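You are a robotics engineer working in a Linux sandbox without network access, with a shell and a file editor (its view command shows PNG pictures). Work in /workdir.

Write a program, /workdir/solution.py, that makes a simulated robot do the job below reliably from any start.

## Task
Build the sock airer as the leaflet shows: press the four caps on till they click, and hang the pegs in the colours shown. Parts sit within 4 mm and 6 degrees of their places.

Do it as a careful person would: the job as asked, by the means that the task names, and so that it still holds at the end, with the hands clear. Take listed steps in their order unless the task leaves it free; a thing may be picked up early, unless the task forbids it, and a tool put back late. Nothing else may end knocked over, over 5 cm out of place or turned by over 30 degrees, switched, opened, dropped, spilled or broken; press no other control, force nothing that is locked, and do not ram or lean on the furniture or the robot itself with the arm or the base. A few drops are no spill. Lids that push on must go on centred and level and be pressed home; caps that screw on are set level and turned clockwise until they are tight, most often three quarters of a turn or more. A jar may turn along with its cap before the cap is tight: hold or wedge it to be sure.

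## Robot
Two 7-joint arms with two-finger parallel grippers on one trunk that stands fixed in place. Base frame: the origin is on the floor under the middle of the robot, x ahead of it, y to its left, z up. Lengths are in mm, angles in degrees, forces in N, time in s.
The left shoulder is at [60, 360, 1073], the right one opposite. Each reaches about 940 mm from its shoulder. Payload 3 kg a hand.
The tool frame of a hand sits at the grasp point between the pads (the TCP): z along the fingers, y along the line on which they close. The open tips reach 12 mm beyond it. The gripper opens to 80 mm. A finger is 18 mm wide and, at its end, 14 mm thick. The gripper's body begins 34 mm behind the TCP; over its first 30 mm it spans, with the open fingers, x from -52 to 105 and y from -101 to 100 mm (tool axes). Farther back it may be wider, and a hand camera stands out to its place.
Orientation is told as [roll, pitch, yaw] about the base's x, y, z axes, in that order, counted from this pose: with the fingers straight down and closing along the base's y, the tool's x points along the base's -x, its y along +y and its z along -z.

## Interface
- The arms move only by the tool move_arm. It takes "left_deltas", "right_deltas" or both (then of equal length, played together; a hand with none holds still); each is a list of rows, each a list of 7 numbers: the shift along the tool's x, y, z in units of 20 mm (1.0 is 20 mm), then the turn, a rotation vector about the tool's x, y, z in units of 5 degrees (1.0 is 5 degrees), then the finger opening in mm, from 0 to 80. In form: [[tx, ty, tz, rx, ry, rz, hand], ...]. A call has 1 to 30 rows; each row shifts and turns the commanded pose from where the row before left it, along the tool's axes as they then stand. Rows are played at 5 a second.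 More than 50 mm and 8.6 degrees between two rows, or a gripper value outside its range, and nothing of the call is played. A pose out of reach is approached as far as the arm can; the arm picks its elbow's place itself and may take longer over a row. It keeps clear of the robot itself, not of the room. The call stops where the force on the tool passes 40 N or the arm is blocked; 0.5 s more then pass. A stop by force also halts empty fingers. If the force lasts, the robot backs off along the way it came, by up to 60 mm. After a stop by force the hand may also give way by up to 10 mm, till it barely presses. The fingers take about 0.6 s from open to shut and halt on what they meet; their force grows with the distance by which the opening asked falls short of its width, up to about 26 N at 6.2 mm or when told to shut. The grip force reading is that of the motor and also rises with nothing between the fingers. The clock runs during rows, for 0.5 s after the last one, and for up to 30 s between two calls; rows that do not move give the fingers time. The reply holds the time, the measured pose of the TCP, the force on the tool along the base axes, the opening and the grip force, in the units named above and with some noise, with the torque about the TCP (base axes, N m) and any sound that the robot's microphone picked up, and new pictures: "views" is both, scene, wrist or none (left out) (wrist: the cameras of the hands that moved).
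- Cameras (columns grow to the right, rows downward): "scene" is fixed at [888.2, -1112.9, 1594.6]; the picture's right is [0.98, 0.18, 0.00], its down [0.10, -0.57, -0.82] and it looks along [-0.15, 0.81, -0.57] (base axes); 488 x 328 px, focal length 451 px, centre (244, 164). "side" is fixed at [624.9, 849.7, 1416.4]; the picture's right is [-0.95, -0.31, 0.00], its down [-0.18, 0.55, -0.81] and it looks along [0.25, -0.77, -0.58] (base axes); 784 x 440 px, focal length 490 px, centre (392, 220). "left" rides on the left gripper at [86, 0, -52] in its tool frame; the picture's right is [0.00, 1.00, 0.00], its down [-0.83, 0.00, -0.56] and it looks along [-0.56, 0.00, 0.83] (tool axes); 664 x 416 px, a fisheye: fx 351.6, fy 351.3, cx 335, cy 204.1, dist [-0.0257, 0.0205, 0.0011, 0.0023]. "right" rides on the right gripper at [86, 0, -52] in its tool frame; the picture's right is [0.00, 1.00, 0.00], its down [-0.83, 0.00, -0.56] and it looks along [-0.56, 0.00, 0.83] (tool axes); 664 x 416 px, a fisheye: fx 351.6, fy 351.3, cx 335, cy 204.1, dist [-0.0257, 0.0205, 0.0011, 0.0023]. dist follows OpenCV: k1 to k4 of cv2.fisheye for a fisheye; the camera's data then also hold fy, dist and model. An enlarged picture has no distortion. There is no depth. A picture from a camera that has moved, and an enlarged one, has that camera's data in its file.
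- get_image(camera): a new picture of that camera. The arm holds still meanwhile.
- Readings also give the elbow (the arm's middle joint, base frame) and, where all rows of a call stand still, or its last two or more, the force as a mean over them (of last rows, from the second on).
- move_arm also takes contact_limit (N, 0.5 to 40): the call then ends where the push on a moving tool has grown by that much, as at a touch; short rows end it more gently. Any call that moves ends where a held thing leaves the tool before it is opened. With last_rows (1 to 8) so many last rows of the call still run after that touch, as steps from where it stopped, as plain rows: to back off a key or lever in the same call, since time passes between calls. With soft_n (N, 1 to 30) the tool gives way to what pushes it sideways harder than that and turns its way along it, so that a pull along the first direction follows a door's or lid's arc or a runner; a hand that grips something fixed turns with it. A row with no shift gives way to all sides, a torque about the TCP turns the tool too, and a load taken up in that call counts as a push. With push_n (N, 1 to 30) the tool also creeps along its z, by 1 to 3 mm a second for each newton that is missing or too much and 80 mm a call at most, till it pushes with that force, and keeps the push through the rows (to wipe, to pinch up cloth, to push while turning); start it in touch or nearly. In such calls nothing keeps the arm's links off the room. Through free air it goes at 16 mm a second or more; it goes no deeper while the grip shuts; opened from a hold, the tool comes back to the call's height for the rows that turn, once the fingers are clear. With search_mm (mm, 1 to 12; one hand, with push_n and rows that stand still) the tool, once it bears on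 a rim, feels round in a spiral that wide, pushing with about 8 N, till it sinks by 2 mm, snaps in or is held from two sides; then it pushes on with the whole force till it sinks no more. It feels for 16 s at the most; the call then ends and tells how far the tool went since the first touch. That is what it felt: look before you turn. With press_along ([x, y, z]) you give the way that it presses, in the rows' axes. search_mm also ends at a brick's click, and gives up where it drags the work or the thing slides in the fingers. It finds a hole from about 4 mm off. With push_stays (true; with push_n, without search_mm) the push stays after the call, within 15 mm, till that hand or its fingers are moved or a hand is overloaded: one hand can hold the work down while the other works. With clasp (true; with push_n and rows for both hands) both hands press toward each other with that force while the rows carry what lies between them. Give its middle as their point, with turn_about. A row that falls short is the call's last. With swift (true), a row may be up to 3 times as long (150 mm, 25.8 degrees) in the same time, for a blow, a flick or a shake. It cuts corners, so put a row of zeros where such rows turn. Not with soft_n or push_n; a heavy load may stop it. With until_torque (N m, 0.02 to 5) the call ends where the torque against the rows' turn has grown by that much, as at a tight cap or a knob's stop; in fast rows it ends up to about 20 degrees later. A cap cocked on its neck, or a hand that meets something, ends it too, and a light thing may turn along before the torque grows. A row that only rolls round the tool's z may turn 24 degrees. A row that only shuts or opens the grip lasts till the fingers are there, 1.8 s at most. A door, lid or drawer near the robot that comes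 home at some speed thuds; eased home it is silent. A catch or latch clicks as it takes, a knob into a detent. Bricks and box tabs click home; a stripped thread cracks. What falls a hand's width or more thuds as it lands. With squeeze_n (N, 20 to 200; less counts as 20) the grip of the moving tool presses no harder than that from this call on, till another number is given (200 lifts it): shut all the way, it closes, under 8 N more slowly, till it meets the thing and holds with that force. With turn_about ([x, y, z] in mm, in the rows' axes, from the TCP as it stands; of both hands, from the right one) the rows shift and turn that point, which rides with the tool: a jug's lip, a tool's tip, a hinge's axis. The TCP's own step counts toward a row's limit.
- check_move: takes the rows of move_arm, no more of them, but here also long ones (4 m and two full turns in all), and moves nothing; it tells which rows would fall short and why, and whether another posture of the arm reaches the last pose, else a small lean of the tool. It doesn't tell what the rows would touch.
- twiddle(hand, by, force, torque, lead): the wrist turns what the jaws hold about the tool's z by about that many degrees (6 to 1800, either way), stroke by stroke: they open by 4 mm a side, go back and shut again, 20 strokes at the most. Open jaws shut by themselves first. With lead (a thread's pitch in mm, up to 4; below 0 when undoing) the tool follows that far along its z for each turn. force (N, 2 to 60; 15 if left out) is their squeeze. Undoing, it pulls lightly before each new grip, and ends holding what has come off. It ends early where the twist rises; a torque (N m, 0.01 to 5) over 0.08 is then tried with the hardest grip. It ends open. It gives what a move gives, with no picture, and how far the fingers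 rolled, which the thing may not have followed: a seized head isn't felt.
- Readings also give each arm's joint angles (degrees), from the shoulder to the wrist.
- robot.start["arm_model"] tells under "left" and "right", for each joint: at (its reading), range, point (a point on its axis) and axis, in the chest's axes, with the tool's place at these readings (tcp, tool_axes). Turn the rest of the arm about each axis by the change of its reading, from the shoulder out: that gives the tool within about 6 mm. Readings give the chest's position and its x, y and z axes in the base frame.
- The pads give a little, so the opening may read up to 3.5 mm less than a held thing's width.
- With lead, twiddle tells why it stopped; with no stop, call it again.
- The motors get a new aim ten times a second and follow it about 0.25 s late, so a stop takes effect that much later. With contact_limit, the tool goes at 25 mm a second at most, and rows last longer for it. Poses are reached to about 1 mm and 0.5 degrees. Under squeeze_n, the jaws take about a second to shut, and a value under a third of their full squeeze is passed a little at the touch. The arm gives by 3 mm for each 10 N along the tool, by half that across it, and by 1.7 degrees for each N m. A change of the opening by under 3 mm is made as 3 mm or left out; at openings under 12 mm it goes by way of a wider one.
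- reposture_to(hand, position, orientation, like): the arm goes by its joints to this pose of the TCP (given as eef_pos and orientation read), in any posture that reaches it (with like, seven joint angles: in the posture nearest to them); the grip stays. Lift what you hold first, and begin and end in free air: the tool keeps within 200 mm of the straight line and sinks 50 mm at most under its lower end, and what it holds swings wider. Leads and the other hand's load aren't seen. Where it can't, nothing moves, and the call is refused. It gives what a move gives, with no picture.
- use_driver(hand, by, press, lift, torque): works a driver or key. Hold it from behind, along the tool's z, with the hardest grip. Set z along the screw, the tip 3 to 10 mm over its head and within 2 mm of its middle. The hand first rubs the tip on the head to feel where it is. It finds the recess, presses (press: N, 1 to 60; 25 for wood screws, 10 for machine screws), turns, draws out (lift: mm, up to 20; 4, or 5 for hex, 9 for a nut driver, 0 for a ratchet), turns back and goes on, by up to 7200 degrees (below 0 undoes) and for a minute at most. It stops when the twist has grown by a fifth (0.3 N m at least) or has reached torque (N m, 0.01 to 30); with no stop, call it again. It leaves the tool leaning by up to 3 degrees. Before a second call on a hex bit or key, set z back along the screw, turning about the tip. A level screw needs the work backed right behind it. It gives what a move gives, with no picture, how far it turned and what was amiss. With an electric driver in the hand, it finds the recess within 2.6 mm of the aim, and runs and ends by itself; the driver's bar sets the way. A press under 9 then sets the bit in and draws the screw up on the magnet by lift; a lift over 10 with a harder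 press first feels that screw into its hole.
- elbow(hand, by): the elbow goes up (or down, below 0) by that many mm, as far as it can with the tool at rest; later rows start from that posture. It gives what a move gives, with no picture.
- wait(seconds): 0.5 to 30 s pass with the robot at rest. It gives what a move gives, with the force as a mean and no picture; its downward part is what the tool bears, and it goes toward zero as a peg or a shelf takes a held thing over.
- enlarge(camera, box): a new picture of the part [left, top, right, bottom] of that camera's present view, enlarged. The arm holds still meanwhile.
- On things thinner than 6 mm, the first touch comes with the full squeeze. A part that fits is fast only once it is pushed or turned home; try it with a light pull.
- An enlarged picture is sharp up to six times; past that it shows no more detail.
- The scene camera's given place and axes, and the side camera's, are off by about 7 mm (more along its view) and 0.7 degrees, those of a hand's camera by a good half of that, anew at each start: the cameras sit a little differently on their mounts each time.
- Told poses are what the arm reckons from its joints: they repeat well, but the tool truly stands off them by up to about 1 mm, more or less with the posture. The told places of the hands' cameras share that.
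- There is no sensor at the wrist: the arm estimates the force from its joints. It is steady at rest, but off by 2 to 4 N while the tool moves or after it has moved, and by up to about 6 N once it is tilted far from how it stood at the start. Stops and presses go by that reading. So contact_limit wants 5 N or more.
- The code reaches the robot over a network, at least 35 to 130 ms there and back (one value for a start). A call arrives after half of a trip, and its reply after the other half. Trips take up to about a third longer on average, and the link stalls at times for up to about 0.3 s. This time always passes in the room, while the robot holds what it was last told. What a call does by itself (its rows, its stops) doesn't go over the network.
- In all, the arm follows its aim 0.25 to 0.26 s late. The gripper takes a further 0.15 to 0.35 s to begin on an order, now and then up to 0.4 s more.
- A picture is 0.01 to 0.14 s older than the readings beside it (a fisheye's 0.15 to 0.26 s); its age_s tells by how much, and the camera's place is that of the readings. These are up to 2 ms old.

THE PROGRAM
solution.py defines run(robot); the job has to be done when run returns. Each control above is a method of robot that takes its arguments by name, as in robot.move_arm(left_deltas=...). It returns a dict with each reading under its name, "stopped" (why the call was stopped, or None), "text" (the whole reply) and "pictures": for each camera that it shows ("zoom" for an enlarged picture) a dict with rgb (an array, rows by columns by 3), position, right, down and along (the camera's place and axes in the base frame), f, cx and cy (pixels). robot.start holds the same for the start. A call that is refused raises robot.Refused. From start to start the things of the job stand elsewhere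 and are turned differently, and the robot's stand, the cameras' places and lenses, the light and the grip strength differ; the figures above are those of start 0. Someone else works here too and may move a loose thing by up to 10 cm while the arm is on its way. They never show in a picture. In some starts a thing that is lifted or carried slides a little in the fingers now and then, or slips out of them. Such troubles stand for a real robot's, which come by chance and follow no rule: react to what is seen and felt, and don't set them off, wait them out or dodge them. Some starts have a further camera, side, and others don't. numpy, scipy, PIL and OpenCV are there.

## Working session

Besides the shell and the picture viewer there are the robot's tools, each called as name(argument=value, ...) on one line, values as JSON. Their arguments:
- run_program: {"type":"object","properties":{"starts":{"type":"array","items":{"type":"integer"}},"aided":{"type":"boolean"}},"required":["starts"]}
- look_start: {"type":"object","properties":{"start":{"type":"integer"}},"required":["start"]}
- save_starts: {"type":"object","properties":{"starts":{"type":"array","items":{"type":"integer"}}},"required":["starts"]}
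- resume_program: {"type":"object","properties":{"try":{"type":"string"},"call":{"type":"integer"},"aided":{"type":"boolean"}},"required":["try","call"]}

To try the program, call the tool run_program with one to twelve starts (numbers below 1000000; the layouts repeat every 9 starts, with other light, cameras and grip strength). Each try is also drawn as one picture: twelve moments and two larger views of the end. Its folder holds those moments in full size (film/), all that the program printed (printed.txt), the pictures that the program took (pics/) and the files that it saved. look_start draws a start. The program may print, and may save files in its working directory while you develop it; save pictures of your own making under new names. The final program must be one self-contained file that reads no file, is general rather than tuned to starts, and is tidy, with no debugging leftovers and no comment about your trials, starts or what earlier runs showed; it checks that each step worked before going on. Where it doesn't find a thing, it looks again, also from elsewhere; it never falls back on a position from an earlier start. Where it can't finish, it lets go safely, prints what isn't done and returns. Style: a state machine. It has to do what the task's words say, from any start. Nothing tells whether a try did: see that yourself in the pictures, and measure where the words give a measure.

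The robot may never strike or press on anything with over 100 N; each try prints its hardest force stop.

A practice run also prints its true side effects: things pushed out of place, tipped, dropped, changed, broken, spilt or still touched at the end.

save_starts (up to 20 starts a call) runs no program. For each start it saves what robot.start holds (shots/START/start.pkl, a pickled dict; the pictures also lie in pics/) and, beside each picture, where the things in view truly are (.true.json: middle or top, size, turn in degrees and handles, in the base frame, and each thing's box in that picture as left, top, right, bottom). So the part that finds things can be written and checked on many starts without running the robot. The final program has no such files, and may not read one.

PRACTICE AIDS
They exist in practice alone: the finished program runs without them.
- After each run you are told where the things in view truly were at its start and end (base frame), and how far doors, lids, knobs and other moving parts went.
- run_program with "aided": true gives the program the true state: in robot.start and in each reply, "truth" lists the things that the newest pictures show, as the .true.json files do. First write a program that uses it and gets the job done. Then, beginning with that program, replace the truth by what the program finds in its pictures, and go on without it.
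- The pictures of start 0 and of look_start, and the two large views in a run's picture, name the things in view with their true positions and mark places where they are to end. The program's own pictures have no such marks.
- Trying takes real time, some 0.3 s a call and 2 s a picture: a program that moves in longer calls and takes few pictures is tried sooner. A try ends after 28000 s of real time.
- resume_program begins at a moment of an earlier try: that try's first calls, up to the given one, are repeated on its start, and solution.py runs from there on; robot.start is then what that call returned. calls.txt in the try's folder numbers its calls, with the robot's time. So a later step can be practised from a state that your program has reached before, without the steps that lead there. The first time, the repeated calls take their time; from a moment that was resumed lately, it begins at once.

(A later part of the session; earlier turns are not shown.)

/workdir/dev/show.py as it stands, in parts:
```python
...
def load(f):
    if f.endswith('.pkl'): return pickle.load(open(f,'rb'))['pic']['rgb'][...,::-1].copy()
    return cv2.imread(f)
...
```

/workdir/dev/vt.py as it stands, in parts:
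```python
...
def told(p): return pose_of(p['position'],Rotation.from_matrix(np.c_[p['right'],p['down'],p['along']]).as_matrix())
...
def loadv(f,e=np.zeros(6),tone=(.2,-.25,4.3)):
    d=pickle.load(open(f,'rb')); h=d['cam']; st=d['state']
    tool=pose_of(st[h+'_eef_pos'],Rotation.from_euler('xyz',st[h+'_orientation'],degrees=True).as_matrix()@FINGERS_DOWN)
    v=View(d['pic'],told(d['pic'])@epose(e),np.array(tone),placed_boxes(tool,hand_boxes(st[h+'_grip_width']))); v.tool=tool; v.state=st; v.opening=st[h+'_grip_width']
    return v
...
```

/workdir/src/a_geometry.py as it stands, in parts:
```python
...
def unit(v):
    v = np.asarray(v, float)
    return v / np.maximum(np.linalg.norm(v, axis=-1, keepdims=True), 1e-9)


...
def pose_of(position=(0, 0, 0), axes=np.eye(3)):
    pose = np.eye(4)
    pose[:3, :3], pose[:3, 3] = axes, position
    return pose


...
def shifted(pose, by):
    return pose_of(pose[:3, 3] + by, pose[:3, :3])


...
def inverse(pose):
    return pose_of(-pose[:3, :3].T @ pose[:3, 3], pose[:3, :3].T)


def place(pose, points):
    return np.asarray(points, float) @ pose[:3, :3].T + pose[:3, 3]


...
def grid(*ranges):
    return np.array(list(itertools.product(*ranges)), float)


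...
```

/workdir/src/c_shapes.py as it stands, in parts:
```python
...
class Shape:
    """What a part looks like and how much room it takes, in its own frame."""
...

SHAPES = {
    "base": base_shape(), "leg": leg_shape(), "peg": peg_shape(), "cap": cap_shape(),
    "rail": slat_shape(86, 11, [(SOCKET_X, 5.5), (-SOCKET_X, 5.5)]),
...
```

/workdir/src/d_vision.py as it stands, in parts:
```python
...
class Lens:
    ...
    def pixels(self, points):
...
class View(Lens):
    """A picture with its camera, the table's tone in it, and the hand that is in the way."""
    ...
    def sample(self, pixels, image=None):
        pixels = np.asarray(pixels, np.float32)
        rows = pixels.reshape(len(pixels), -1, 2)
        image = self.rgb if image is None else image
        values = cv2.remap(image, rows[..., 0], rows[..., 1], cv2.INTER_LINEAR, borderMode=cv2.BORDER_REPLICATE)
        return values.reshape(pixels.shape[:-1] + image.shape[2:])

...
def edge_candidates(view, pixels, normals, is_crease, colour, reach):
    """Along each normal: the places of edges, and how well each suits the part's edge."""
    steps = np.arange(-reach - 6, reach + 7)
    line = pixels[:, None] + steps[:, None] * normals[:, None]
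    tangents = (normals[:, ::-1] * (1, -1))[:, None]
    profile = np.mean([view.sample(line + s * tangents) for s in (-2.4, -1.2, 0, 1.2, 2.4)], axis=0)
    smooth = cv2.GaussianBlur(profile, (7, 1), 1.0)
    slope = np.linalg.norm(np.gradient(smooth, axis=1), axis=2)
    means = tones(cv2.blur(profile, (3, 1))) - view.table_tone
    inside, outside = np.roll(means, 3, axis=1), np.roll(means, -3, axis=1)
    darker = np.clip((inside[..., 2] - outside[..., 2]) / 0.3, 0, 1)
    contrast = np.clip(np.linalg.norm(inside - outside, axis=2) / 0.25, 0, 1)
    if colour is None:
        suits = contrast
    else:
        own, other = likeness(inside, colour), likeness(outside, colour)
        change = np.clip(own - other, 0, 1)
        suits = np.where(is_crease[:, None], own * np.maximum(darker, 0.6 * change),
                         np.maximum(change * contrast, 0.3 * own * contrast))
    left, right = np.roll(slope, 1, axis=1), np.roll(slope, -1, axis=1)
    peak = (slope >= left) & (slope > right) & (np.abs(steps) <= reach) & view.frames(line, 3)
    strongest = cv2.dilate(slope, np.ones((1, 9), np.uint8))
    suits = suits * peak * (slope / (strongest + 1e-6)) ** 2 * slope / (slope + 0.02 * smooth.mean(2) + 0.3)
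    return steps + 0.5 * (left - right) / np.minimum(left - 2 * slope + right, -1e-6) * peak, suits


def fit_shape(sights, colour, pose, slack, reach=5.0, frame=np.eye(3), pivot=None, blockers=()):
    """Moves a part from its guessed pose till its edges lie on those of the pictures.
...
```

```bash
cd /workdir; cat dev/xlib.py dev/ld.py dev/vt.py dev/show.py dev/m2.py dev/e4.py
```

```text
import numpy as np, cv2, pickle, time
from scipy.spatial.transform import Rotation as Rot
np.set_printoptions(precision=2,suppress=True,linewidth=200)
R0=np.diag([-1.,1.,-1.])
def rot(ax,deg): return Rot.from_rotvec(np.radians(deg)*np.array({'x':(1,0,0),'y':(0,1,0),'z':(0,0,1)}[ax],float)).as_matrix()
def ori(yaw=0,tilt=0,roll=0):
    """azimuth, lean of the fingers towards the azimuth, roll about tool z"""
    return rot('z',yaw)@rot('y',-tilt)@R0@rot('z',roll)
def rpy(R): return Rot.from_matrix(R@R0.T).as_euler('xyz',degrees=True)
class X:
    def __init__(s,robot):
        s.r=robot; s.last=dict(robot.start); s.grip={h:s.last[h+'_grip_width'] for h in('left','right')}; s.n=0; s.log=[]; s.cmd={h:s.pose(h) for h in('left','right')}
    def take(s,r):
        s.last.update(r); return r
    def pose(s,h):
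        return np.array(s.last[h+'_eef_pos'],float),Rot.from_euler('xyz',s.last[h+'_orientation'],degrees=True).as_matrix()@R0
    def rows(s,h,p,R,g,step=40,turn=7.5):
        p0,Ra=s.cmd[h]; p=np.array(p,float)
        rv=Rot.from_matrix(Ra.T@R).as_rotvec()
        n=int(max(1,np.ceil(np.linalg.norm(p-p0)/step),np.ceil(np.degrees(np.linalg.norm(rv))/turn)))
        out=[]
        for i in range(n):
            Ri=Ra@Rot.from_rotvec(rv*i/n).as_matrix()
            out.append([*(Ri.T@(p-p0)/n/20),*(np.degrees(rv)/n/5),g])
        return [[float(v) for v in r] for r in out]
    def go(s,h,p=None,R=None,g=None,step=40,turn=7.5,still=0,quiet=False,**kw):
        p0,Ra=s.cmd[h]
        p=p0 if p is None else np.array(p,float); R=Ra if R is None else R
        if g is not None: s.grip[h]=float(g)
        rows=s.rows(h,p,R,s.grip[h],step,turn)+[[0.]*6+[s.grip[h]]]*still
        while rows:
            r=s.take(s.r.move_arm(**{h+'_deltas':rows[:30]},**kw)); rows=rows[30:]
            if r['stopped']: break
        p1,R1=s.pose(h)
        s.cmd[h]=(p1,R1) if r['stopped'] or 'push_n' in kw or 'soft_n' in kw else (p,R)
        if not quiet: print('%s t=%.1f'%(h,r['time']),p1,'err',p1-p,'%.2f deg'%np.degrees(Rot.from_matrix(R1.T@R).magnitude()),'F',r[h+'_ft_force'],'w',r[h+'_grip_width'],'q',np.round(r[h+'_joint angles']).astype(int),'STOP '+str(r['stopped']) if r['stopped'] else '')
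        return r
    def pic(s,cam,name=None):
        r=s.take(s.r.get_image(camera=cam)); p=r['pictures'][cam]; s.keep(name,p,r,cam); return p
    def zoom(s,cam,box,name=None):
        r=s.take(s.r.enlarge(camera=cam,box=[int(v) for v in box])); p=r['pictures']['zoom']; s.keep(name,p,r,cam); return p
    def keep(s,name,p,r,cam):
        if name: pickle.dump(dict(pic=p,cam=cam,state={k:v for k,v in s.last.items() if k not in('pictures','arm_model')}),open(name+'.pkl','wb'))
    def truth(s,name): return [t for t in s.last['truth'] if name in t['name']]
def project(p,P):
    d=np.atleast_2d(np.array(P,float))-p['position']
    x,y,z=d@p['right'],d@p['down'],d@p['along']
    if p.get('model')=='fisheye':
        r=np.hypot(x,y)+1e-9; th=np.arctan2(r,z); k=p['dist']
        td=th*(1+k[0]*th**2+k[1]*th**4+k[2]*th**6+k[3]*th**8)
        return np.c_[p['cx']+p['f']*td*x/r,p['cy']+p['fy']*td*y/r]
    return np.c_[p['cx']+p['f']*x/z,p['cy']+p['f']*y/z]
def boxof(p,P,m=0):
    uv=project(p,P); h,w=p['rgb'].shape[:2]
    return [max(0,uv[:,0].min()-m),max(0,uv[:,1].min()-m),min(w,uv[:,0].max()+m),min(h,uv[:,1].max()+m)]
def cube(c,r): return [np.array(c)+[a*r,b*r,d*r] for a in(-1,1) for b in(-1,1) for d in(-1,1)]
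def cam(x,h):
    p,R=x.pose(h); q=dict(x.r.start['pictures'].get(h) or dict(f=351.6,fy=351.3,cx=335,cy=204.1,dist=[-0.0257,0.0205,0.0011,0.0023],model='fisheye',rgb=np.zeros((416,664,3)))); q['position']=p+R@[86,0,-52]; q['right']=R@[0,1,0]; q['down']=R@[-.827,0,-.562]; q['along']=R@[-.562,0,.827]; return q
def fine(x,h,p,R,**kw):
    x.cmd[h]=x.pose(h); r=x.go(h,p,R,**kw); x.cmd[h]=x.pose(h); return r
def touch(x,h,d,lim=6,step=3):
    p,R=x.pose(h); r=fine(x,h,p+d,R,step=step,contact_limit=lim,quiet=True)
    r=x.take(x.r.wait(seconds=.5)); print('touch',x.pose(h)[0],r[h+'_ft_force']); return x.pose(h)[0]
def tr(x,n,c='scene'):
    x.pic(c); T=x.truth(n); print([(t['centre'],t['yaw'],t['tilt'],t['foot_top_z']) for t in T]); return T
import glob,sys
def source(upto='zzz'):
    return ''.join(open(f).read() for f in sorted(glob.glob('/workdir/src/*.py')) if f.split('/')[-1]<upto)
if __name__=='__main__':
    s=source()
    for extra in sys.argv[1:]: s+='\n\n'+open(extra).read()
    open('/workdir/solution.py','w').write(s)
import ld,pickle,sys
exec(ld.source())
from show import sheet
np.set_printoptions(precision=2,suppress=True,linewidth=200)
def told(p): return pose_of(p['position'],Rotation.from_matrix(np.c_[p['right'],p['down'],p['along']]).as_matrix())
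def epose(e): return pose_of(e[:3],Rotation.from_rotvec(np.radians(e[3:6])).as_matrix())
def loadv(f,e=np.zeros(6),tone=(.2,-.25,4.3)):
    d=pickle.load(open(f,'rb')); h=d['cam']; st=d['state']
    tool=pose_of(st[h+'_eef_pos'],Rotation.from_euler('xyz',st[h+'_orientation'],degrees=True).as_matrix()@FINGERS_DOWN)
    v=View(d['pic'],told(d['pic'])@epose(e),np.array(tone),placed_boxes(tool,hand_boxes(st[h+'_grip_width']))); v.tool=tool; v.state=st; v.opening=st[h+'_grip_width']
    return v
def draw(v,shape,pose,im=None,blockers=(),col=None,k=1):
    if im is None: im=cv2.resize(np.clip(255*(v.rgb[...,::-1]/255*1.3)**.8,0,255).astype(np.uint8),None,fx=k,fy=k,interpolation=cv2.INTER_CUBIC)
    P,n,c=edge_points(v,shape,pose,Boxes(v.hand+list(blockers)))
    for u,cc in zip(v.pixels(place(pose,P)),c): cv2.circle(im,tuple((((u+.5)*k-.5)*16).round().astype(int).tolist()),14,col or ((0,255,255) if cc else (0,0,255)),-1,cv2.LINE_AA,4)
    return im
FLAT=(10,10,.01,.01,.01,5)
import sys,pickle,cv2,numpy as np
def load(f):
    if f.endswith('.pkl'): return pickle.load(open(f,'rb'))['pic']['rgb'][...,::-1].copy()
    return cv2.imread(f)
def sheet(fs,cols=2,w=664,out='/workdir/view/a.png',gain=1.0):
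    ims=[load(f) if isinstance(f,str) else f for f in fs]
    ims=[cv2.resize(i,(w,int(i.shape[0]*w/i.shape[1])),interpolation=cv2.INTER_AREA if i.shape[1]>w else cv2.INTER_CUBIC) for i in ims]
    rows=[]
    for k in range(0,len(ims),cols):
        r=ims[k:k+cols]; h=max(i.shape[0] for i in r)
        r=[np.vstack([i,np.zeros((h-i.shape[0],w,3),np.uint8)]) for i in r]
        r+=[np.zeros((h,w,3),np.uint8)]*(cols-len(r))
        rows.append(np.hstack(r))
    cv2.imwrite(out,np.clip(np.vstack(rows)*gain,0,255).astype(np.uint8))
if __name__=='__main__':
    sheet(sys.argv[3:],int(sys.argv[1]),int(sys.argv[2]))
exec(open('vt.py').read())
e=np.load('e_right0.npy'); D='/workdir/runs/005_start0/'
v=loadv(D+'cal1.pkl',e); tone=np.median(tones(cv2.GaussianBlur(v.rgb,(0,0),2))[200:450].reshape(-1,3),0); print(tone)
L=lambda n,e=e:loadv(D+n+'.pkl',e,tone)
ims=[]
import time
def go(names,kind,col,pose,slack,e=e,show=1):
    V=[L(n,e) for n in names]; t=time.time()
    f=fit_shape([(v,SHAPES[kind]) for v in V],col,pose,slack); print(kind,f.pose[:3,3],heading(f.pose[:3,0]).round(2),f.support,f.seen,'%.2fs'%(time.time()-t))
    for v in V[:show]: ims.append(draw(v,SHAPES[kind],f.pose))
go(['cal0'],'bar','wood',flat_pose(619,-12,746,92),FLAT)
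go(['sock0','sock1','fing40','cal0'],'base','teal',flat_pose(836,13,740,-7),FLAT,show=2)
go(['peg0'],'peg','red',flat_pose(790,-304,745,0),FLAT)
go(['cap0'],'cap','teal',flat_pose(664.5,-285.6,740,0),FLAT)
z=np.zeros(6)
go(['rail0'],'rail','grey',flat_pose(624,291,746,93),(10,10,5,.01,.01,5),z)
R=turn(UP,6)@turn(Y,90)
go(['pin0'],'leg','white',pose_of(np.array([849,353,748])-106*R[:,2],R),(10,10,5,.01,.01,5),z)
go(['foot0'],'leg','white',pose_of(np.array([849,353,748])-106*R[:,2],R),(10,10,5,.01,.01,5),z)
sheet(ims,4,500)
def run(robot):
    x=X(robot); T=robot.start['truth']
    G=lambda h,p,R,**k: fine(x,h,p,R,**k)
    G('left',[520,420,1000],ori(0,0),quiet=True)
    h='right'
    G(h,[620,-520,775],ori(0,0),g=0,quiet=True); touch(x,h,[0,0,-35])
    G(h,[620,-520,850],ori(0,0),g=45,quiet=True)
    for k,b in enumerate([t for t in T if 'bar' in t['name']]):
        c=np.array(b['centre']); R=ori(b['yaw']+180,0)
        G(h,c+[0,0,100],R,g=42,quiet=True); G(h,c+[0,0,5],R,step=20); x.go(h,g=0,still=3)
        G(h,c+[0,0,60],R,quiet=True)
        if k==0: x.pic(h,'barheld')
        G(h,[620,-300,900],ori(60,0),quiet=True)
        d=np.array([720,-590+60*k,751.5]); G(h,d+[0,0,50],ori(0,0),quiet=True); G(h,d,ori(0,0),step=15); x.go(h,g=42,still=3,quiet=True); G(h,d+[0,0,150],ori(0,0),quiet=True)
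    tr(x,'bar')
    c=np.array([836,13,746.]); Rb=rot('z',-7)
    R=ori(-7,20,-180)
    G(h,[650,-200,900],ori(0,0,-90),g=80,quiet=True)
    G(h,c+Rb@[-70,0,60],R); p=touch(x,h,[0,0,-60])
    G(h,p+[0,0,2],R)
    G(h,p+[0,0,2]+Rb@[-30,0,0],R,step=8)
    G(h,[670-80,-5,p[2]+2],ori(0,20,-180),step=10)
    x.pic(h,'hook')
    G(h,[670-70,-5,p[2]+2],ori(0,20,-180),step=10,quiet=True)
    G(h,[600,-5,900],ori(0,20,-180),quiet=True)
    G(h,[500,-400,1000],ori(0,20,-180),quiet=True)
    B=tr(x,'base')[0]
    h='left'
    L=[t for t in T if 'leg' in t['name']][3]; c=np.array(L['centre']); az=L['yaw']+90; u=rot('z',az)@[1,0,0]
    R=ori(az,10); g=c-u*25+[0,0,4]
    G(h,g+[0,0,80],R,g=30); G(h,g,R,step=20); x.go(h,g=0,still=3); G(h,g+[0,0,50],R)
    s=np.array([700,520,748.]); R2=ori(-90,10); u=np.array([0,-1,0.])
    G(h,s-u*25+[0,0,54],R2); G(h,s-u*25+[0,0,4.5],R2,step=15); x.go(h,g=36,still=3); G(h,s-u*25+[0,0,60],R2)
    tr(x,'leg')
    R3=ori(-90,-30); g=s-u*16+[0,0,5.5]
    G(h,g+[0,0,50],R3); G(h,g,R3,step=15); x.go(h,g=0,still=3); G(h,g+[0,0,150],R3)
    R4=ori(-90,60)
    G(h,[680,400,1000],R4); x.pic(h,'legheld'); tr(x,'leg')
    sk=np.array(B['centre'])+rot('z',B['yaw'])@[128,72,0]; R4=ori(B['yaw'],60)
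    # tcp is 90 above the foot and 5.5 behind the axis
    t=np.array([sk[0],sk[1],776+90.])-rot('z',B['yaw'])@[5.5,0,0]
    G(h,[700,100,1000],R4); G(h,t+[0,0,40],R4); G(h,t+[0,0,8],R4,step=10); x.pic(h,'legover'); x.zoom(h,[235,0,435,200],'legover2'); x.pic('side','side1'); x.pic('scene','scene1'); tr(x,'leg')
    touch(x,h,[0,0,-45],8)
    x.go(h,g=40,still=3); p,R=x.pose(h); G(h,p-R[:,2]*80,R); tr(x,'leg'); tr(x,'base')
```

View /workdir/start0/pics/000_side.png

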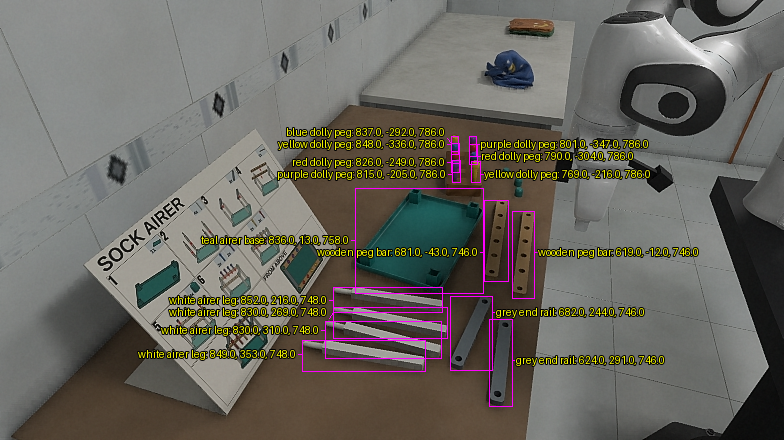

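```bash
cd /workdir; python3 dev/show.py 2 800 start0/pics/000_scene.png start0/pics/000_right.png start0/pics/000_left.png runs/003_start0/leaf0.pkl; python3 -c "
import json
d=json.load(open('shots/0/pics/000_scene.true.json')) if False else None
import glob;print(glob.glob('shots/0/*')+glob.glob('shots/0/pics/*'))
import pickle
s=pickle.load(open('shots/0/start.pkl','rb')); print(s.keys()); print({k:(v if k!='rgb' else v.shape) for k,v in s['pictures']['left'].items()}); print(s['arm_model']['left'])
"; cat shots/0/pics/*scene*true.json | head -c 1500
```

```text
['shots/0/start.pkl', 'shots/0/pics', 'shots/0/pics/000_scene.png', 'shots/0/pics/000_left.json', 'shots/0/pics/000_left.png', 'shots/0/pics/000_side.true.json', 'shots/0/pics/000_scene.json', 'shots/0/pics/000_scene.true.json', 'shots/0/pics/000_right.true.json', 'shots/0/pics/000_right.png', 'shots/0/pics/000_left.true.json', 'shots/0/pics/000_side.json', 'shots/0/pics/000_right.json', 'shots/0/pics/000_side.png']
dict_keys(['stopped', 'text', 'time', 'left_eef_pos', 'left_orientation', 'left_ft_force', 'left_torque', 'left_grip_width', 'left_gripper_force', 'left_joint angles', 'left_elbow', 'right_eef_pos', 'right_orientation', 'right_ft_force', 'right_torque', 'right_grip_width', 'right_gripper_force', 'right_joint angles', 'right_elbow', 'chest position', 'chest axes', 'pictures', 'arm_model'])
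{'position': array([ 459.6,  147.7, 1031.9]), 'right': array([1.e-03, 1.e+00, 9.e-04]), 'down': array([ 0.8272, -0.0014,  0.562 ]), 'along': array([ 5.620e-01,  2.000e-04, -8.272e-01]), 'f': 351.6, 'cx': 335.0, 'cy': 204.1, 'fy': 351.3, 'dist': array([-0.0257,  0.0205,  0.0011,  0.0023]), 'model': 'fisheye', 'age_s': 0.162, 'rgb': (416, 664, 3)}
{'at': [17.83, 3.55, 5.77, 128.56, -0.48, 47.94, 23.91], 'range': [[-164.0, 164.0], [-99.0, 99.0], [-164.0, 164.0], [6.0, 174.0], [-164.0, 164.0], [-33.0, 179.0], [-209.0, 119.0]], 'point': [[60.0, 360.0, 0.0], [60.0, 360.0, 0.0], [78.6, 354.0, 315.4], [154.1, 321.0, 310.3], [465.4, 183.7, 114.2], [465.4, 183.7, 114.2], [545.8, 148.1, 7.1]], 'axis': [[0.0, 0.0, -1.0], [0.3062, 0.952, 0.0], [-0.0589, 0.019, -0.9981], [0.4002, 0.9164, -0.0062], [-0.6784, 0.3008, 0.6703], [0.4053, 0.9142, -0.0001], [0.0005, -0.0002, 1.0]], 'slides': [False, False, False, False, False, False, False], 'tcp': [545.8, 148.1, -92.9], 'tool_axes': [[-1.0, -0.0001, 0.0005], [-0.0001, 1.0, 0.0002], [-0.0005, 0.0002, -1.0]]}
{"time_s": 0.0, "things": [{"name": "teal airer base", "centre": [836.0, 13.0, 758.0], "size": [300.0, 190.0, 36.0], "yaw": -97.0, "tilt": 0, "foot_top_z": [740.0, 776.0], "box": [249, 141, 328, 213]}, {"name": "white airer leg", "centre": [852.0, 216.0, 748.0], "size": [16.0, 16.0, 212.0], "yaw": -84.0, "tilt": 90, "foot_top_z": [740.0, 756.0], "box": [270, 137, 332, 146]}, {"name": "white airer leg", "centre": [830.0, 269.0, 748.0], "size": [16.0, 16.0, 212.0], "yaw": -87.0, "tilt": 90, "foot_top_z": [740.0, 756.0], "box": [266, 128, 326, 138]}, {"name": "white airer leg", "centre": [830.0, 310.0, 748.0], "size": [16.0, 16.0, 212.0], "yaw": -90.0, "tilt": 90, "foot_top_z": [740.0, 756.0], "box": [268, 122, 326, 132]}, {"name": "white airer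 leg", "centre": [849.0, 353.0, 748.0], "size": [16.0, 16.0, 212.0], "yaw": -84.0, "tilt": 90, "foot_top_z": [740.0, 756.0], "box": [275, 118, 332, 126]}, {"name": "grey end rail", "centre": [624.0, 291.0, 746.0], "size": [22.0, 172.0, 12.0], "yaw": 3.0, "tilt": 0, "foot_top_z": [740.0, 752.0], "box": [234, 113, 246, 139]}, {"name": "wooden peg bar", "centre": [619.0, -12.0, 746.0], "size": [282.0, 26.0, 12.0], "yaw": -88.0, "tilt": 0, "foot_top_z": [740.0, 752.0], "box": [208, 147, 232, 204]}, {"name": "grey end rail", "centre": [682.0, 244.0, 746.0], "size": [22.0, 172.0, 12.0], "yaw": -7.0, "tilt": 0, "foot_top_z": [740.0, 752.0], "box": [244, 120, 263, 148]}, {"name": "wooden peg bar", "centre": [681.0, -43.0, 746.0], "size": [282.0, 2
```

View /workdir/view/a.png

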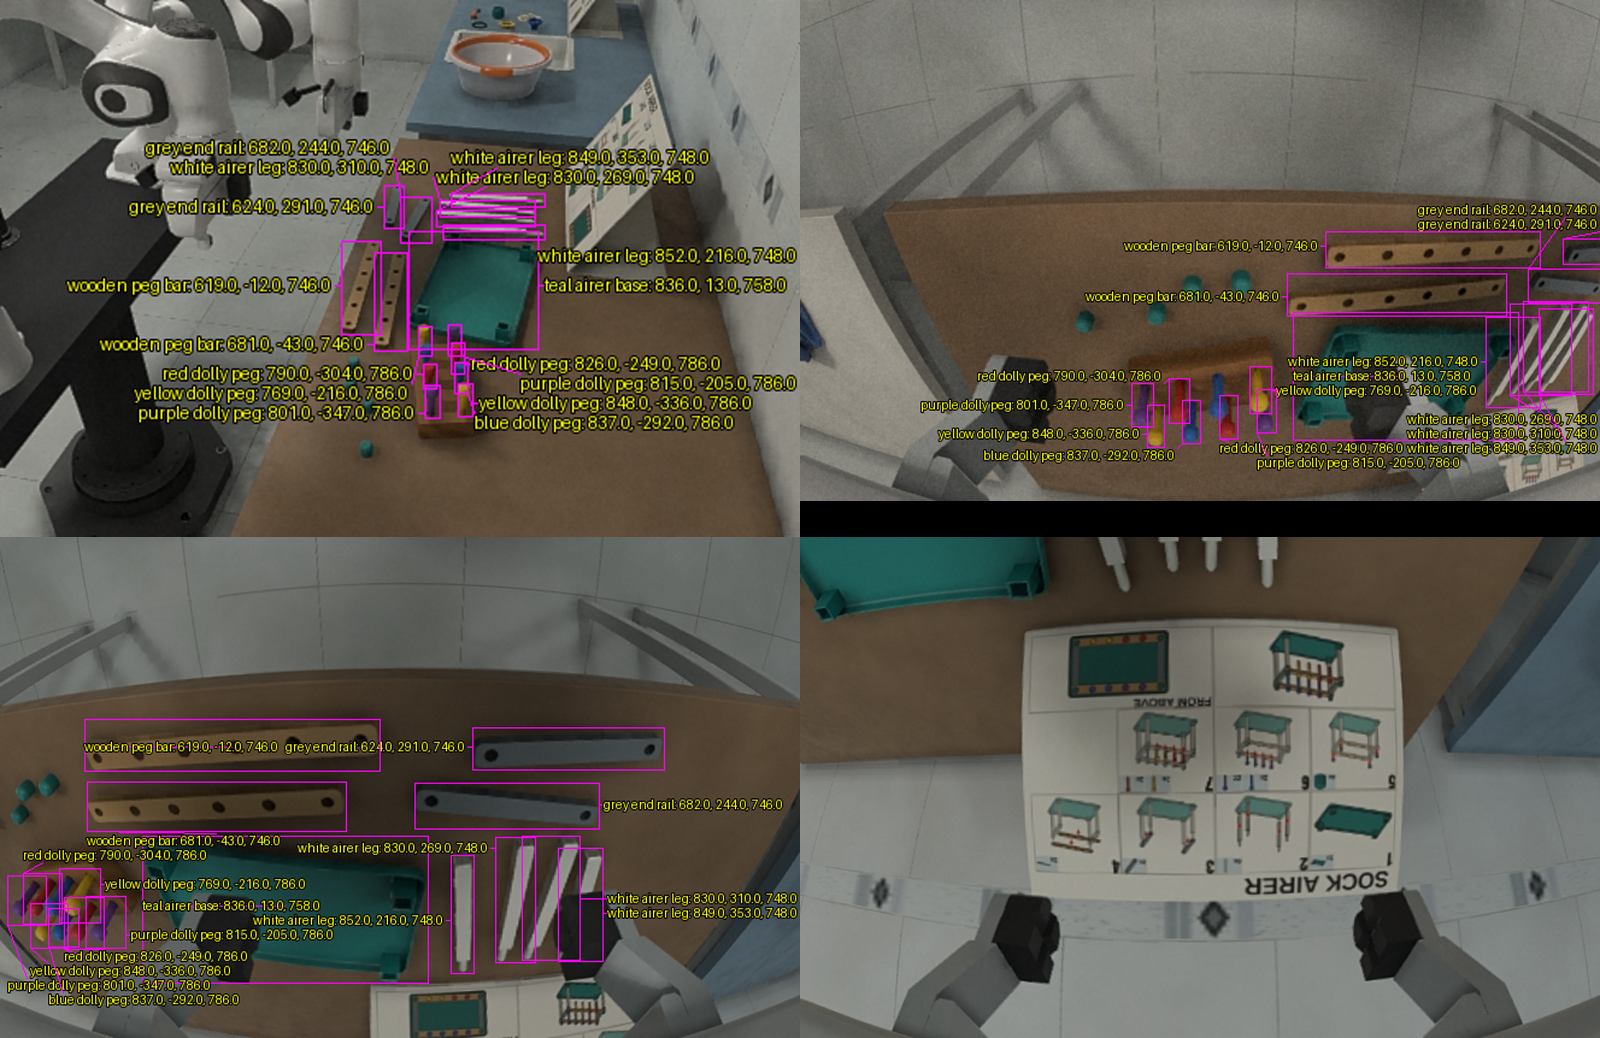

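```bash
cd /workdir; cat dev/m1.py | head -30; cat dev/e3.py | head -40; python3 dev/show.py 3 600 runs/005_start0/fing80.pkl runs/005_start0/fing40.pkl runs/005_start0/fing0.pkl
```

```text
from cal1 import *
e=np.load('/workdir/dev/e_right0.npy')
def rect(p,O,U,V,ur,vr,s=12,grid=5,gain=1.8):
    a,b=np.meshgrid(np.arange(ur[0],ur[1],1/s),np.arange(vr[0],vr[1],1/s))
    P=np.array(O)+a[...,None]*np.array(U)+b[...,None]*np.array(V)
    uv=project(p,P.reshape(-1,3)).reshape(*a.shape,2).astype(np.float32)-.5
    im=cv2.remap(p['rgb'][...,::-1].copy(),uv[...,0],uv[...,1],cv2.INTER_CUBIC)
    im=np.clip(255*(im/255.*gain)**.8,0,255).astype(np.uint8); g=im.copy()
    for u in range(int(np.ceil(ur[0]/grid))*grid,int(ur[1]),grid):
        x=int(round((u-ur[0])*s)); cv2.line(g,(x,0),(x,im.shape[0]),(255,255,255),1); cv2.putText(im,str(u),(x+2,12),0,.4,(0,255,255),1)
    for v in range(int(np.ceil(vr[0]/grid))*grid,int(vr[1]),grid):
        y=int(round((v-vr[0])*s)); cv2.line(g,(0,y),(im.shape[1],y),(255,255,255),1); cv2.putText(im,str(v),(2,y-2),0,.4,(0,255,255),1)
    return cv2.addWeighted(im,.75,g,.25,0)
if __name__=='__main__':
    ims=[]
    for n in('fing0','fing40'):
        d=load(n); p=corr(d['pic'],e); R=d['R']; print(d['state']['right_grip_width'])
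        ims.append(rect(p,d['p']+R@[9,0,0],R[:,1],-R[:,2],(-5,45),(-17,38),gain=1.3))
    d=load('sock0'); p=corr(d['pic'],e); Rb=rot('z',-97); s=np.array([836,13,776.])+Rb@[128,-75,0]
    ims.append(rect(p,s,Rb[:,0],-Rb[:,1],(-20,30),(-20,35)))
    d=load('peg0'); p=corr(d['pic'],e); c=np.array([790,-304,740.]); v=c-p['position']; print(v); v[2]=0; v/=np.linalg.norm(v)
    ims.append(rect(p,c,np.cross(v,[0,0,1]),[0,0,-1],(-25,25),(-98,-20)))
    d=load('cap0'); p=corr(d['pic'],e); c=plane(p,np.array([[(1724-1440)*664/480,(700-480)*664/480]]),740)[0]; v=c-p['position']; print(c,v); v[2]=0; v/=np.linalg.norm(v)
    ims.append(rect(p,c,np.cross(v,[0,0,1]),[0,0,-1],(-25,25),(-35,15)))
    d=load('pin0'); p=d['pic']; Rl=rot('z',6)
    ims.append(rect(p,[849,353,748],Rl[:,1],Rl[:,0],(-25,25),(45,120),gain=1.3))
    sheet(ims,3,600)
    d=load('cal0'); p=corr(d['pic'],e); print('edge',plane(p,np.array([[0,42*664/480],[663,39*664/480]]),740))
    d=load('fing80'); p=corr(d['pic'],e); print('edge',plane(p,np.array([[0,85],[118,296],[470,296]])*664/480,740))
def cube(c,r): return [np.array(c)+[a*r,b*r,d*r] for a in(-1,1) for b in(-1,1) for d in(-1,1)]
def run(robot):
    x=X(robot)
    P0={h:robot.start['pictures'][h] for h in('left','right')}
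    def cam(h):
        p,R=x.pose(h); q=dict(P0[h]); q['position']=p+R@[86,0,-52]; q['right']=R@[0,1,0]; q['down']=R@[-.827,0,-.562]; q['along']=R@[-.562,0,.827]; return q
    def look(h,c,R,d,r,name,ang=25):
        # point c at distance d from the camera, ang degrees off the tool z
        v=np.array([86,0,-52])+d*np.array([-np.sin(np.radians(ang)),0,np.cos(np.radians(ang))])
        x.go(h,np.array(c)-R@v,R,still=1)
        x.zoom(h,boxof(cam(h),cube(c,r) if np.isscalar(r) else r),name)
    x.go('left',[560,400,1000],ori(0,0))
    bar=[t for t in x.robot_truth if 'bar' in t['name']] if 0 else [t for t in robot.start['truth'] if 'bar' in t['name']]
    h='right'
    # fingers
    x.go(h,[470,-273,1026],ori(0,0))
    for g in (80,40,0):
        x.go(h,g=g,still=4); p,R=x.pose(h)
        x.zoom(h,boxof(cam(h),[p+R@[a,b*(g/2+22),c] for a in(-12,12) for b in(-1,1) for c in(-15,15)]),'fing%d'%g)
    x.go(h,g=80)
    c=np.array([655,-100,752.])
    pts=[c+[a,b,0] for a in(-60,50) for b in(-90,90)]
    k=0
    for yaw,tilt,roll,d,ang in [(0,0,0,200,25),(0,0,0,300,15),(0,0,0,220,45),(0,0,-60,200,25),(0,0,-120,200,25),(0,0,-175,200,25),(0,30,-175,200,25),(0,0,-90,260,25),(0,0,0,160,25),(0,0,60,200,25),(0,0,100,200,25),(0,0,0,260,25),(0,25,0,220,25)]:
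        look(h,c,ori(yaw,tilt,roll),d,pts,'cal%d'%k,ang); k+=1
    s=np.array([836,13,776.])+rot('z',-97)@[128,-75,0]
    look(h,s,ori(0,0),130,22,'sock0',12)
    look(h,s,ori(0,15),170,30,'sock1',35)
    look(h,[790,-304,800],ori(0,25),190,45,'peg0',45)
    look(h,[769,-216,800],ori(0,25),190,45,'peg1',35)
    x.go(h,[600,-300,900],ori(0,0))
    look(h,[660,-300,750],ori(0,20),200,45,'cap0',40)
    x.go(h,[500,-400,1000],ori(0,0))
    h='left'
    look(h,[935,353,748],ori(0,15),160,30,'pin0',25)
    look(h,[745,342,748],ori(0,0),130,22,'foot0',20)
    look(h,[620,366,752],ori(0,0),130,22,'rail0',15)
    look(h,[614,116,752],ori(0,0),130,22,'bar0',15)
```

View /workdir/view/a.png

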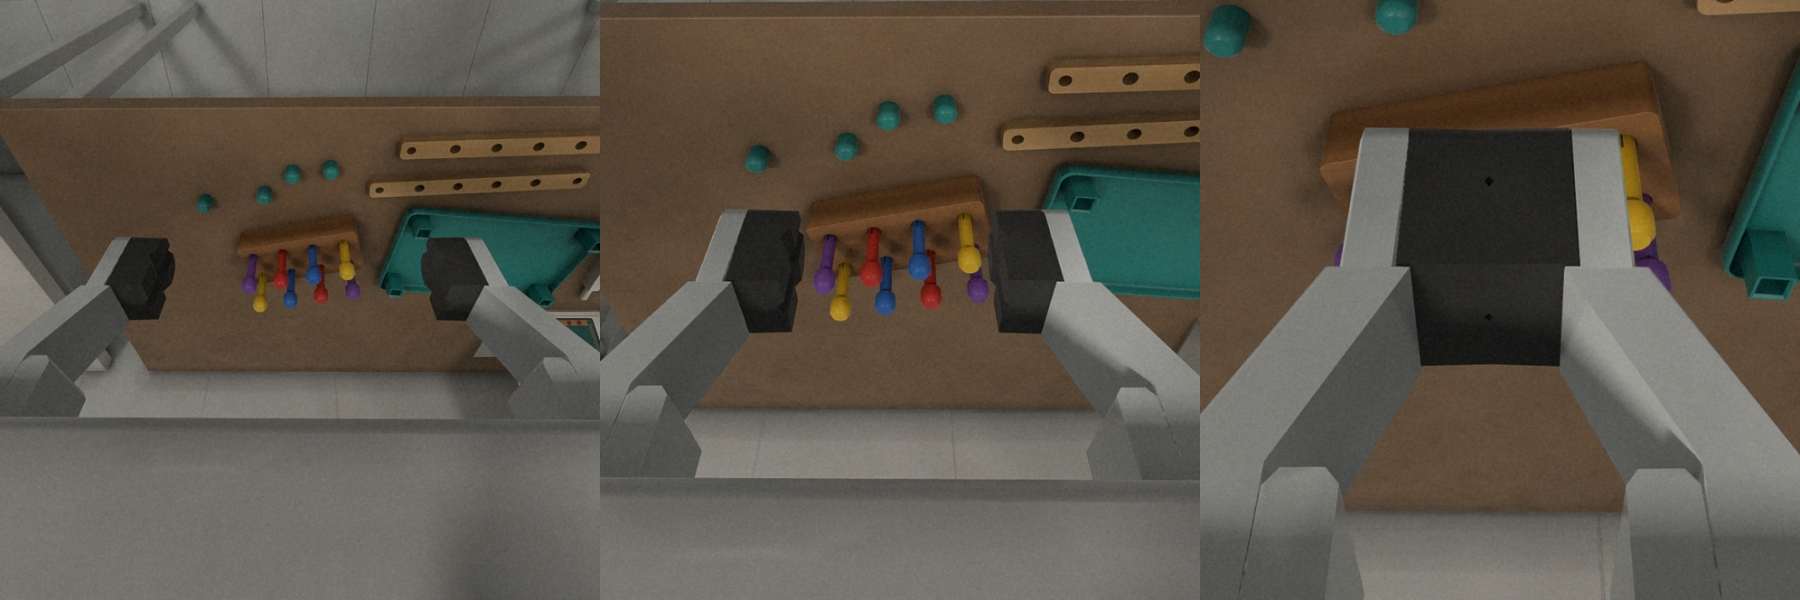

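```bash
cd /workdir/dev; cat > f1.py <<'EOF'
exec(open('vt.py').read())
e=np.load('e_right0.npy'); D='/workdir/runs/005_start0/'
V=[loadv(D+'fing%d.pkl'%g,e) for g in(0,40,80)]
print([v.opening for v in V])
# segments: (x,y,z)->(x,y,z), move direction
S={'A':((9,8.5,-5.5),(9,8.5,7.5),(0,1,0)),'B':((9,2,8.5),(9,12,8.5),(0,0,1)),'C':((9,13.3,-5.5),(9,13.3,7.5),(0,1,0)),
'E':((-9,3,-7),(-9,7,-7),(0,0,1)),'F':((9,16,-8),(9,24,-20.5),(0,.84,.54))}
for n,(a,b,m) in S.items():
  for v in V:
    out=[]
    for side in(1,-1):
      for t in (.2,.8):
        p=np.array(a)*(1-t)+np.array(b)*t; tt=unit(np.array(b)-np.array(a))
        s=np.arange(-2,2,.02)
        P=p+s[:,None,None]*np.array(m)+np.linspace(-1,1,9)[None,:,None]*tt
        P[...,1]=side*(P[...,1]+v.opening/2)
        pr=v.sample(v.pixels(place(v.tool,P))).mean(1)
        g=np.linalg.norm(np.gradient(cv2.GaussianBlur(pr,(1,21),5),axis=0),axis=1)
        out.append(s[np.argmax(g)])
    print(n,v.opening,np.array(out))
EOF
python3 f1.py
```

```text
[0.0, 40.0, 80.0]
A 0.0 [ 0.54  0.54 -0.88 -0.84]
A 40.0 [1.54 1.54 0.12 0.2 ]
A 80.0 [1.44 1.42 0.08 0.02]
B 0.0 [ 0.    0.12 -0.04  0.16]
B 40.0 [-0.12  0.14 -0.08  0.1 ]
B 80.0 [-0.2  -0.2  -0.26  0.06]
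C 0.0 [ 0.62  0.56 -0.7  -0.7 ]
C 40.0 [1.56 1.46 0.32 0.32]
C 80.0 [1.46 1.36 0.2  0.14]
E 0.0 [0.66 0.6  0.62 0.58]
E 40.0 [0.7  0.64 0.66 0.54]
E 80.0 [0.52 0.52 0.48 0.46]
F 0.0 [-0.16 -0.22 -1.24 -1.3 ]
F 40.0 [ 0.8   0.88 -0.26 -0.18]
F 80.0 [ 0.74  0.94 -0.4  -0.16]
```

```bash
cd /workdir; python3 - <<'EOF'
import re
s=open('src/c_shapes.py').read()
s=s.replace('''SHAPES = {
''','''def finger_shape(opening):
    """The edges of the black pads and grey fingers; the way out leads to the darker side."""
    edges = (((9, 9.3, -5.5), (9, 9.3, 7.5), (0, -1, 0)), ((9, 14.15, -5.5), (9, 14.15, 7.5), (0, 1, 0)),
             ((9, 2.5, 8.5), (9, 8.3, 8.5), (0, 0, -1)), ((9, 10.2, 8.5), (9, 13.2, 8.5), (0, 0, 1)),
             ((-9, 3, -6.4), (-9, 7.5, -6.4), (0, 0, 1)), ((9, 16.3, -7.8), (9, 24.3, -20.3), (0, 0.84, 0.54)))
    rows = []
    for start, end, out in edges:
        points = np.linspace(start, end, int(np.linalg.norm(np.subtract(end, start)) / 0.7))
        rows.append(np.c_[points + opening / 2 * Y, np.tile((*out, *X), (len(points), 1))])
    rows = np.vstack(rows)
    return Shape([], [], np.vstack([rows, rows * np.tile((1, -1, 1), 3)]))


SHAPES = {
''')
open('src/c_shapes.py','w').write(s)
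s=open('src/d_vision.py').read()
s=s.replace("        suits = contrast\n","        suits = darker\n")
open('src/d_vision.py','w').write(s)
EOF
cd dev; cat > f2.py <<'EOF'
exec(open('vt.py').read())
import glob
def tool_of(st,h): return pose_of(st[h+'_eef_pos'],Rotation.from_euler('xyz',st[h+'_orientation'],degrees=True).as_matrix()@FINGERS_DOWN)
def calib(sights,tool):
    cam=sights[0][0].pose; best=None
    for d in grid((0,-2.5,2.5),(0,-2.5,2.5),(0,)):
        f=fit_shape(sights,None,shifted(tool,cam[:3,:3]@d),(2.5,2.5,2.5,.25,.25,.25),3,cam[:3,:3],cam[:3,3])
        if best is None or f.support>best.support: best=f
    E=inverse(cam)@tool@inverse(best.pose)@cam
    return E,best
def ev(E): return np.r_[E[:3,3],np.degrees(Rotation.from_matrix(E[:3,:3]).as_rotvec())]
if __name__=='__main__':
  D='/workdir/runs/005_start0/'
  V=[loadv(D+'fing%d.pkl'%g) for g in(40,80)]
  for v in V: v.hand=[]
  E,f=calib([(v,finger_shape(v.opening)) for v in V],V[0].tool); print(ev(E),f.support,f.seen,np.load('e_right0.npy'))
  R=[]
  for k in sorted(int(p.split('/')[-1]) for p in glob.glob('/workdir/shots/*')):
    st=pickle.load(open('/workdir/shots/%d/start.pkl'%k,'rb'))
    for h in('left','right'):
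        if h not in st['pictures']: continue
        p=st['pictures'][h]; v=View(p,told(p),np.zeros(3)); T=tool_of(st,h)
        E,f=calib([(v,finger_shape(st[h+'_grip_width']))],T); 
        if k<6: print(k,h,ev(E),'%.2f'%f.support,f.seen,(inverse(T)@told(p))[:3,3])
        R.append(np.r_[ev(E),f.support,place(inverse(T)@told(p)@E@inverse(told(p))@T,[0,0,0])])
  R=np.array(R); print(len(R),R.mean(0),R.std(0),R[:,6].min())
EOF
python3 f2.py
```

```text
[ 1.69  0.34 -3.21 -0.24 -0.51  0.08] 0.9362416107382551 298 [ 2.53  0.36 -3.2  -0.25 -0.62  0.08]
0 left [-0.52  2.29 -2.11 -0.01  0.1   0.32] 0.99 150 [ 86.2  -0.3 -51.9]
0 right [ 0.98  0.65 -3.34 -0.03 -0.15 -0.04] 0.89 150 [ 85.9    0.45 -52.9 ]
1 left [ 1.02  1.75 -1.34  0.09 -0.1  -0.18] 0.90 150 [ 86.4   -0.25 -51.7 ]
1 right [ 2.97 -0.85 -2.77  0.07 -0.01 -0.03] 0.85 150 [ 85.5  -0.2 -52.8]
2 left [-0.81  2.66  3.58  0.06 -0.13 -0.02] 1.00 150 [ 86.4   -0.15 -51.9 ]
2 right [-2.91  5.26  0.64  0.09 -0.12 -0.24] 0.91 150 [ 86.1  -0.2 -52.5]
3 left [ 4.15  1.53 -2.75  0.16  0.01 -0.03] 0.95 150 [ 86.31   0.35 -51.35]
3 right [-2.72 -1.41  0.53 -0.06  0.08  0.26] 0.77 150 [ 87.2   0.  -53. ]
4 left [-2.   -2.67 -3.55 -0.04  0.04  0.1 ] 0.98 150 [ 86.5  -0.3 -51.7]
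4 right [ 1.83 -3.25 -8.14 -0.06  0.04  0.06] 0.88 150 [ 85.89  -0.3  -52.75]
5 left [-4.02 -0.97  0.79  0.18 -0.09  0.01] 0.89 150 [ 87.   -0.4 -51.8]
5 right [-1.06 -3.79 -5.61  0.05  0.07  0.23] 0.83 150 [ 85.7   -0.25 -53.1 ]
36 [ 0.14  0.77 -0.98  0.06 -0.03 -0.02  0.9  -0.03  0.1  -1.16] [2.25 2.63 4.05 0.13 0.09 0.19 0.07 3.47 2.31 3.36] 0.7666666666666667
```

```bash
cd /workdir; python3 dev/show.py 2 760 runs/003_start0/leaf1.pkl runs/006_start0/legover2.pkl; cd dev; cat > f3.py <<'EOF'
exec(open('vt.py').read())
D='/workdir/runs/005_start0/'
for k in range(0,13,2):
    v=loadv(D+'cal%d.pkl'%k); print((inverse(v.tool)@v.pose)[:3,3])
EOF
python3 f3.py; cat ../runs/006_start0/calls.txt | tail -5; tail -30 ../runs/006_start0/printed.txt | cut -c1-200
```

```text
[ 85.7    0.15 -52.8 ]
[ 85.6    0.15 -52.6 ]
[ 86.47  -0.53 -53.  ]
[ 87.42  -0.7  -52.44]
[ 85.62   0.31 -53.  ]
[ 86.95   0.5  -53.2 ]
[ 85.09   0.19 -52.67]
63 104.6 s wait
64 106.5 s move_arm
65 108.2 s move_arm
66 108.3 s get_image
67 108.4 s get_image
right t=50.6 [766.1  21.1 806.3] err [-0.42 -0.43  0.3 ] 0.30 deg F [0.0, -1.2, 0.1] w 80.0 q [  16   62   20   68  -44   42 -119] 
touch [767.3  21.3 760.7] [0.6, -0.6, 0.5]
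right t=56.7 [767.3  21.1 762.7] err [ 0.  -0.2  0. ] 0.10 deg F [0.4, -0.6, -0.7] w 80.0 q [  18   68   18   64  -44   40 -118] 
right t=58.1 [738.7  24.6 764.9] err [ 1.18 -0.36  2.2 ] 0.51 deg F [4.9, 0.4, 1.5] w 80.0 q [  18   62   17   74  -47   36 -112] 
right t=61.9 [589.3  -4.7 762.1] err [-0.7  0.3 -0.6] 0.41 deg F [5.9, 1.6, 3.1] w 80.0 q [ 21  42  11 110 -61  19 -95] 
[([674.0, 3.0, 758.0], -91.0, 0, [740.0, 776.0])]
left t=70.6 [823.3 351.1 832.9] err [-0.84  0.71  0.9 ] 0.29 deg F [0.7, 0.1, -2.5] w 30.4 q [ 6 51 -6 80  5 40  4] 
left t=72.5 [825.2 350.2 753.6] err [ 1.06 -0.19  1.6 ] 0.22 deg F [-0.2, 0.1, 4.7] w 30.4 q [ 5 60 -5 75  5 34  5] 
left t=74.3 [825.5 350.3 753.6] err [0.3 0.1 0. ] 0.14 deg F [1.1, 0.2, 3.5] w 15.4 q [ 5 60 -5 75  5 34  5] 
left t=76.0 [824.  349.2 799. ] err [-0.14 -1.19 -3.  ] 0.14 deg F [2.6, 2.0, -0.5] w 15.4 q [ 5 55 -6 79  5 37  5] 
left t=79.2 [700.6 545.  803.1] err [0.6 0.  1.1] 0.32 deg F [1.3, 1.6, -1.3] w 15.4 q [ -37   46   22   96   -8   45 -105] 
left t=80.6 [700.1 545.2 753.4] err [0.1 0.2 0.9] 0.35 deg F [1.5, 0.3, 2.4] w 15.4 q [ -35   51   20   94  -10   41 -105] 
left t=82.4 [700.5 545.5 753.4] err [0.4 0.3 0. ] 0.14 deg F [0.6, 0.0, 4.2] w 36.2 q [ -35   51   20   94  -10   41 -105] 
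left t=83.3 [699.6 545.4 805.8] err [-0.4  0.4 -2.2] 0.39 deg F [2.3, 1.1, -1.3] w 36.5 q [ -37   45   21   96   -8   45 -105] 
[([852.0, 216.0, 748.0], -84.0, 90, [740.0, 756.0]), ([830.0, 269.0, 748.0], -87.0, 90, [740.0, 756.0]), ([830.0, 310.0, 748.0], -90.0, 90, [740.0, 756.0]), ([700.0, 521.0, 748.0], 180.0, 90, [740.0, 
left t=85.4 [700.3 535.4 804.1] err [ 0.3 -0.6  0.6] 0.33 deg F [1.0, 1.0, -2.2] w 36.5 q [ -6  41  -6 102 -43  40 -66] 
left t=86.8 [699.7 536.5 755. ] err [-0.3  0.5  1.5] 0.22 deg F [0.3, 2.5, 2.2] w 36.5 q [ -6  48  -6  99 -44  37 -64] 
left t=88.8 [700.1 536.1 755.3] err [ 0.4 -0.4  0.3] 0.10 deg F [1.4, 1.2, 1.8] w 15.4 q [ -6  48  -6  99 -44  37 -63] 
left t=90.2 [699.2 535.8 901.5] err [-0.8 -0.2 -2. ] 0.40 deg F [1.0, 0.2, -1.9] w 15.4 q [ -7  31  -4 104 -39  48 -72] 
left t=93.2 [680.  400.3 999.9] err [ 0.   0.3 -0.1] 0.47 deg F [3.7, 4.7, 0.4] w 15.4 q [ -43   32   29   98   43   78 -124] 
[([852.0, 216.0, 748.0], -84.0, 90, [740.0, 756.0]), ([830.0, 269.0, 748.0], -87.0, 90, [740.0, 756.0]), ([830.0, 310.0, 748.0], -90.0, 90, [740.0, 756.0]), ([680.0, 392.0, 1015.0], 180.0, 0, [909.0, 
left t=95.9 [ 701.2   99.5 1000.2] err [ 1.2 -0.5  0.2] 0.41 deg F [0.4, 2.6, 0.6] w 15.4 q [ -21   34   39  101   52   52 -114] 
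left t=97.9 [ 743.6 -120.4  906.1] err [-0.25  0.34  0.1 ] 0.36 deg F [1.0, 2.2, -0.2] w 15.4 q [   7   63   35   66   42   40 -102] 
left t=99.3 [ 744.1 -121.2  873.5] err [ 0.25 -0.46 -0.5 ] 0.37 deg F [1.2, 2.4, 1.4] w 15.4 q [   8   67   34   64   41   40 -103] 
[([852.0, 216.0, 748.0], -84.0, 90, [740.0, 756.0]), ([830.0, 269.0, 748.0], -87.0, 90, [740.0, 756.0]), ([830.0, 310.0, 748.0], -90.0, 90, [740.0, 756.0]), ([744.0, -129.0, 888.0], 179.0, 1, [782.0, 
touch [ 744.8 -120.5  837.4] [0.6, 3.5, 0.5]
left t=106.5 [ 743.7 -120.7  837.5] err [-1.  -0.1  0. ] 0.11 deg F [0.9, 3.5, -0.5] w 40.3 q [   9   71   34   62   41   39 -105] 
left t=108.2 [745.4 -52.9 877.7] err [ 0.55 -1.26 -0.16] 0.00 deg F [1.4, 1.1, 0.7] w 40.3 q [  -1   61   36   75   43   41 -108] 
[([852.0, 216.0, 748.0], -84.0, 90, [740.0, 756.0]), ([830.0, 269.0, 748.0], -87.0, 90, [740.0, 756.0]), ([830.0, 310.0, 748.0], -90.0, 90, [740.0, 756.0]), ([744.0, -127.0, 852.0], 179.0, 0, [746.0, 
[([674.0, 2.0, 758.0], -91.0, 0, [740.0, 776.0])]
```

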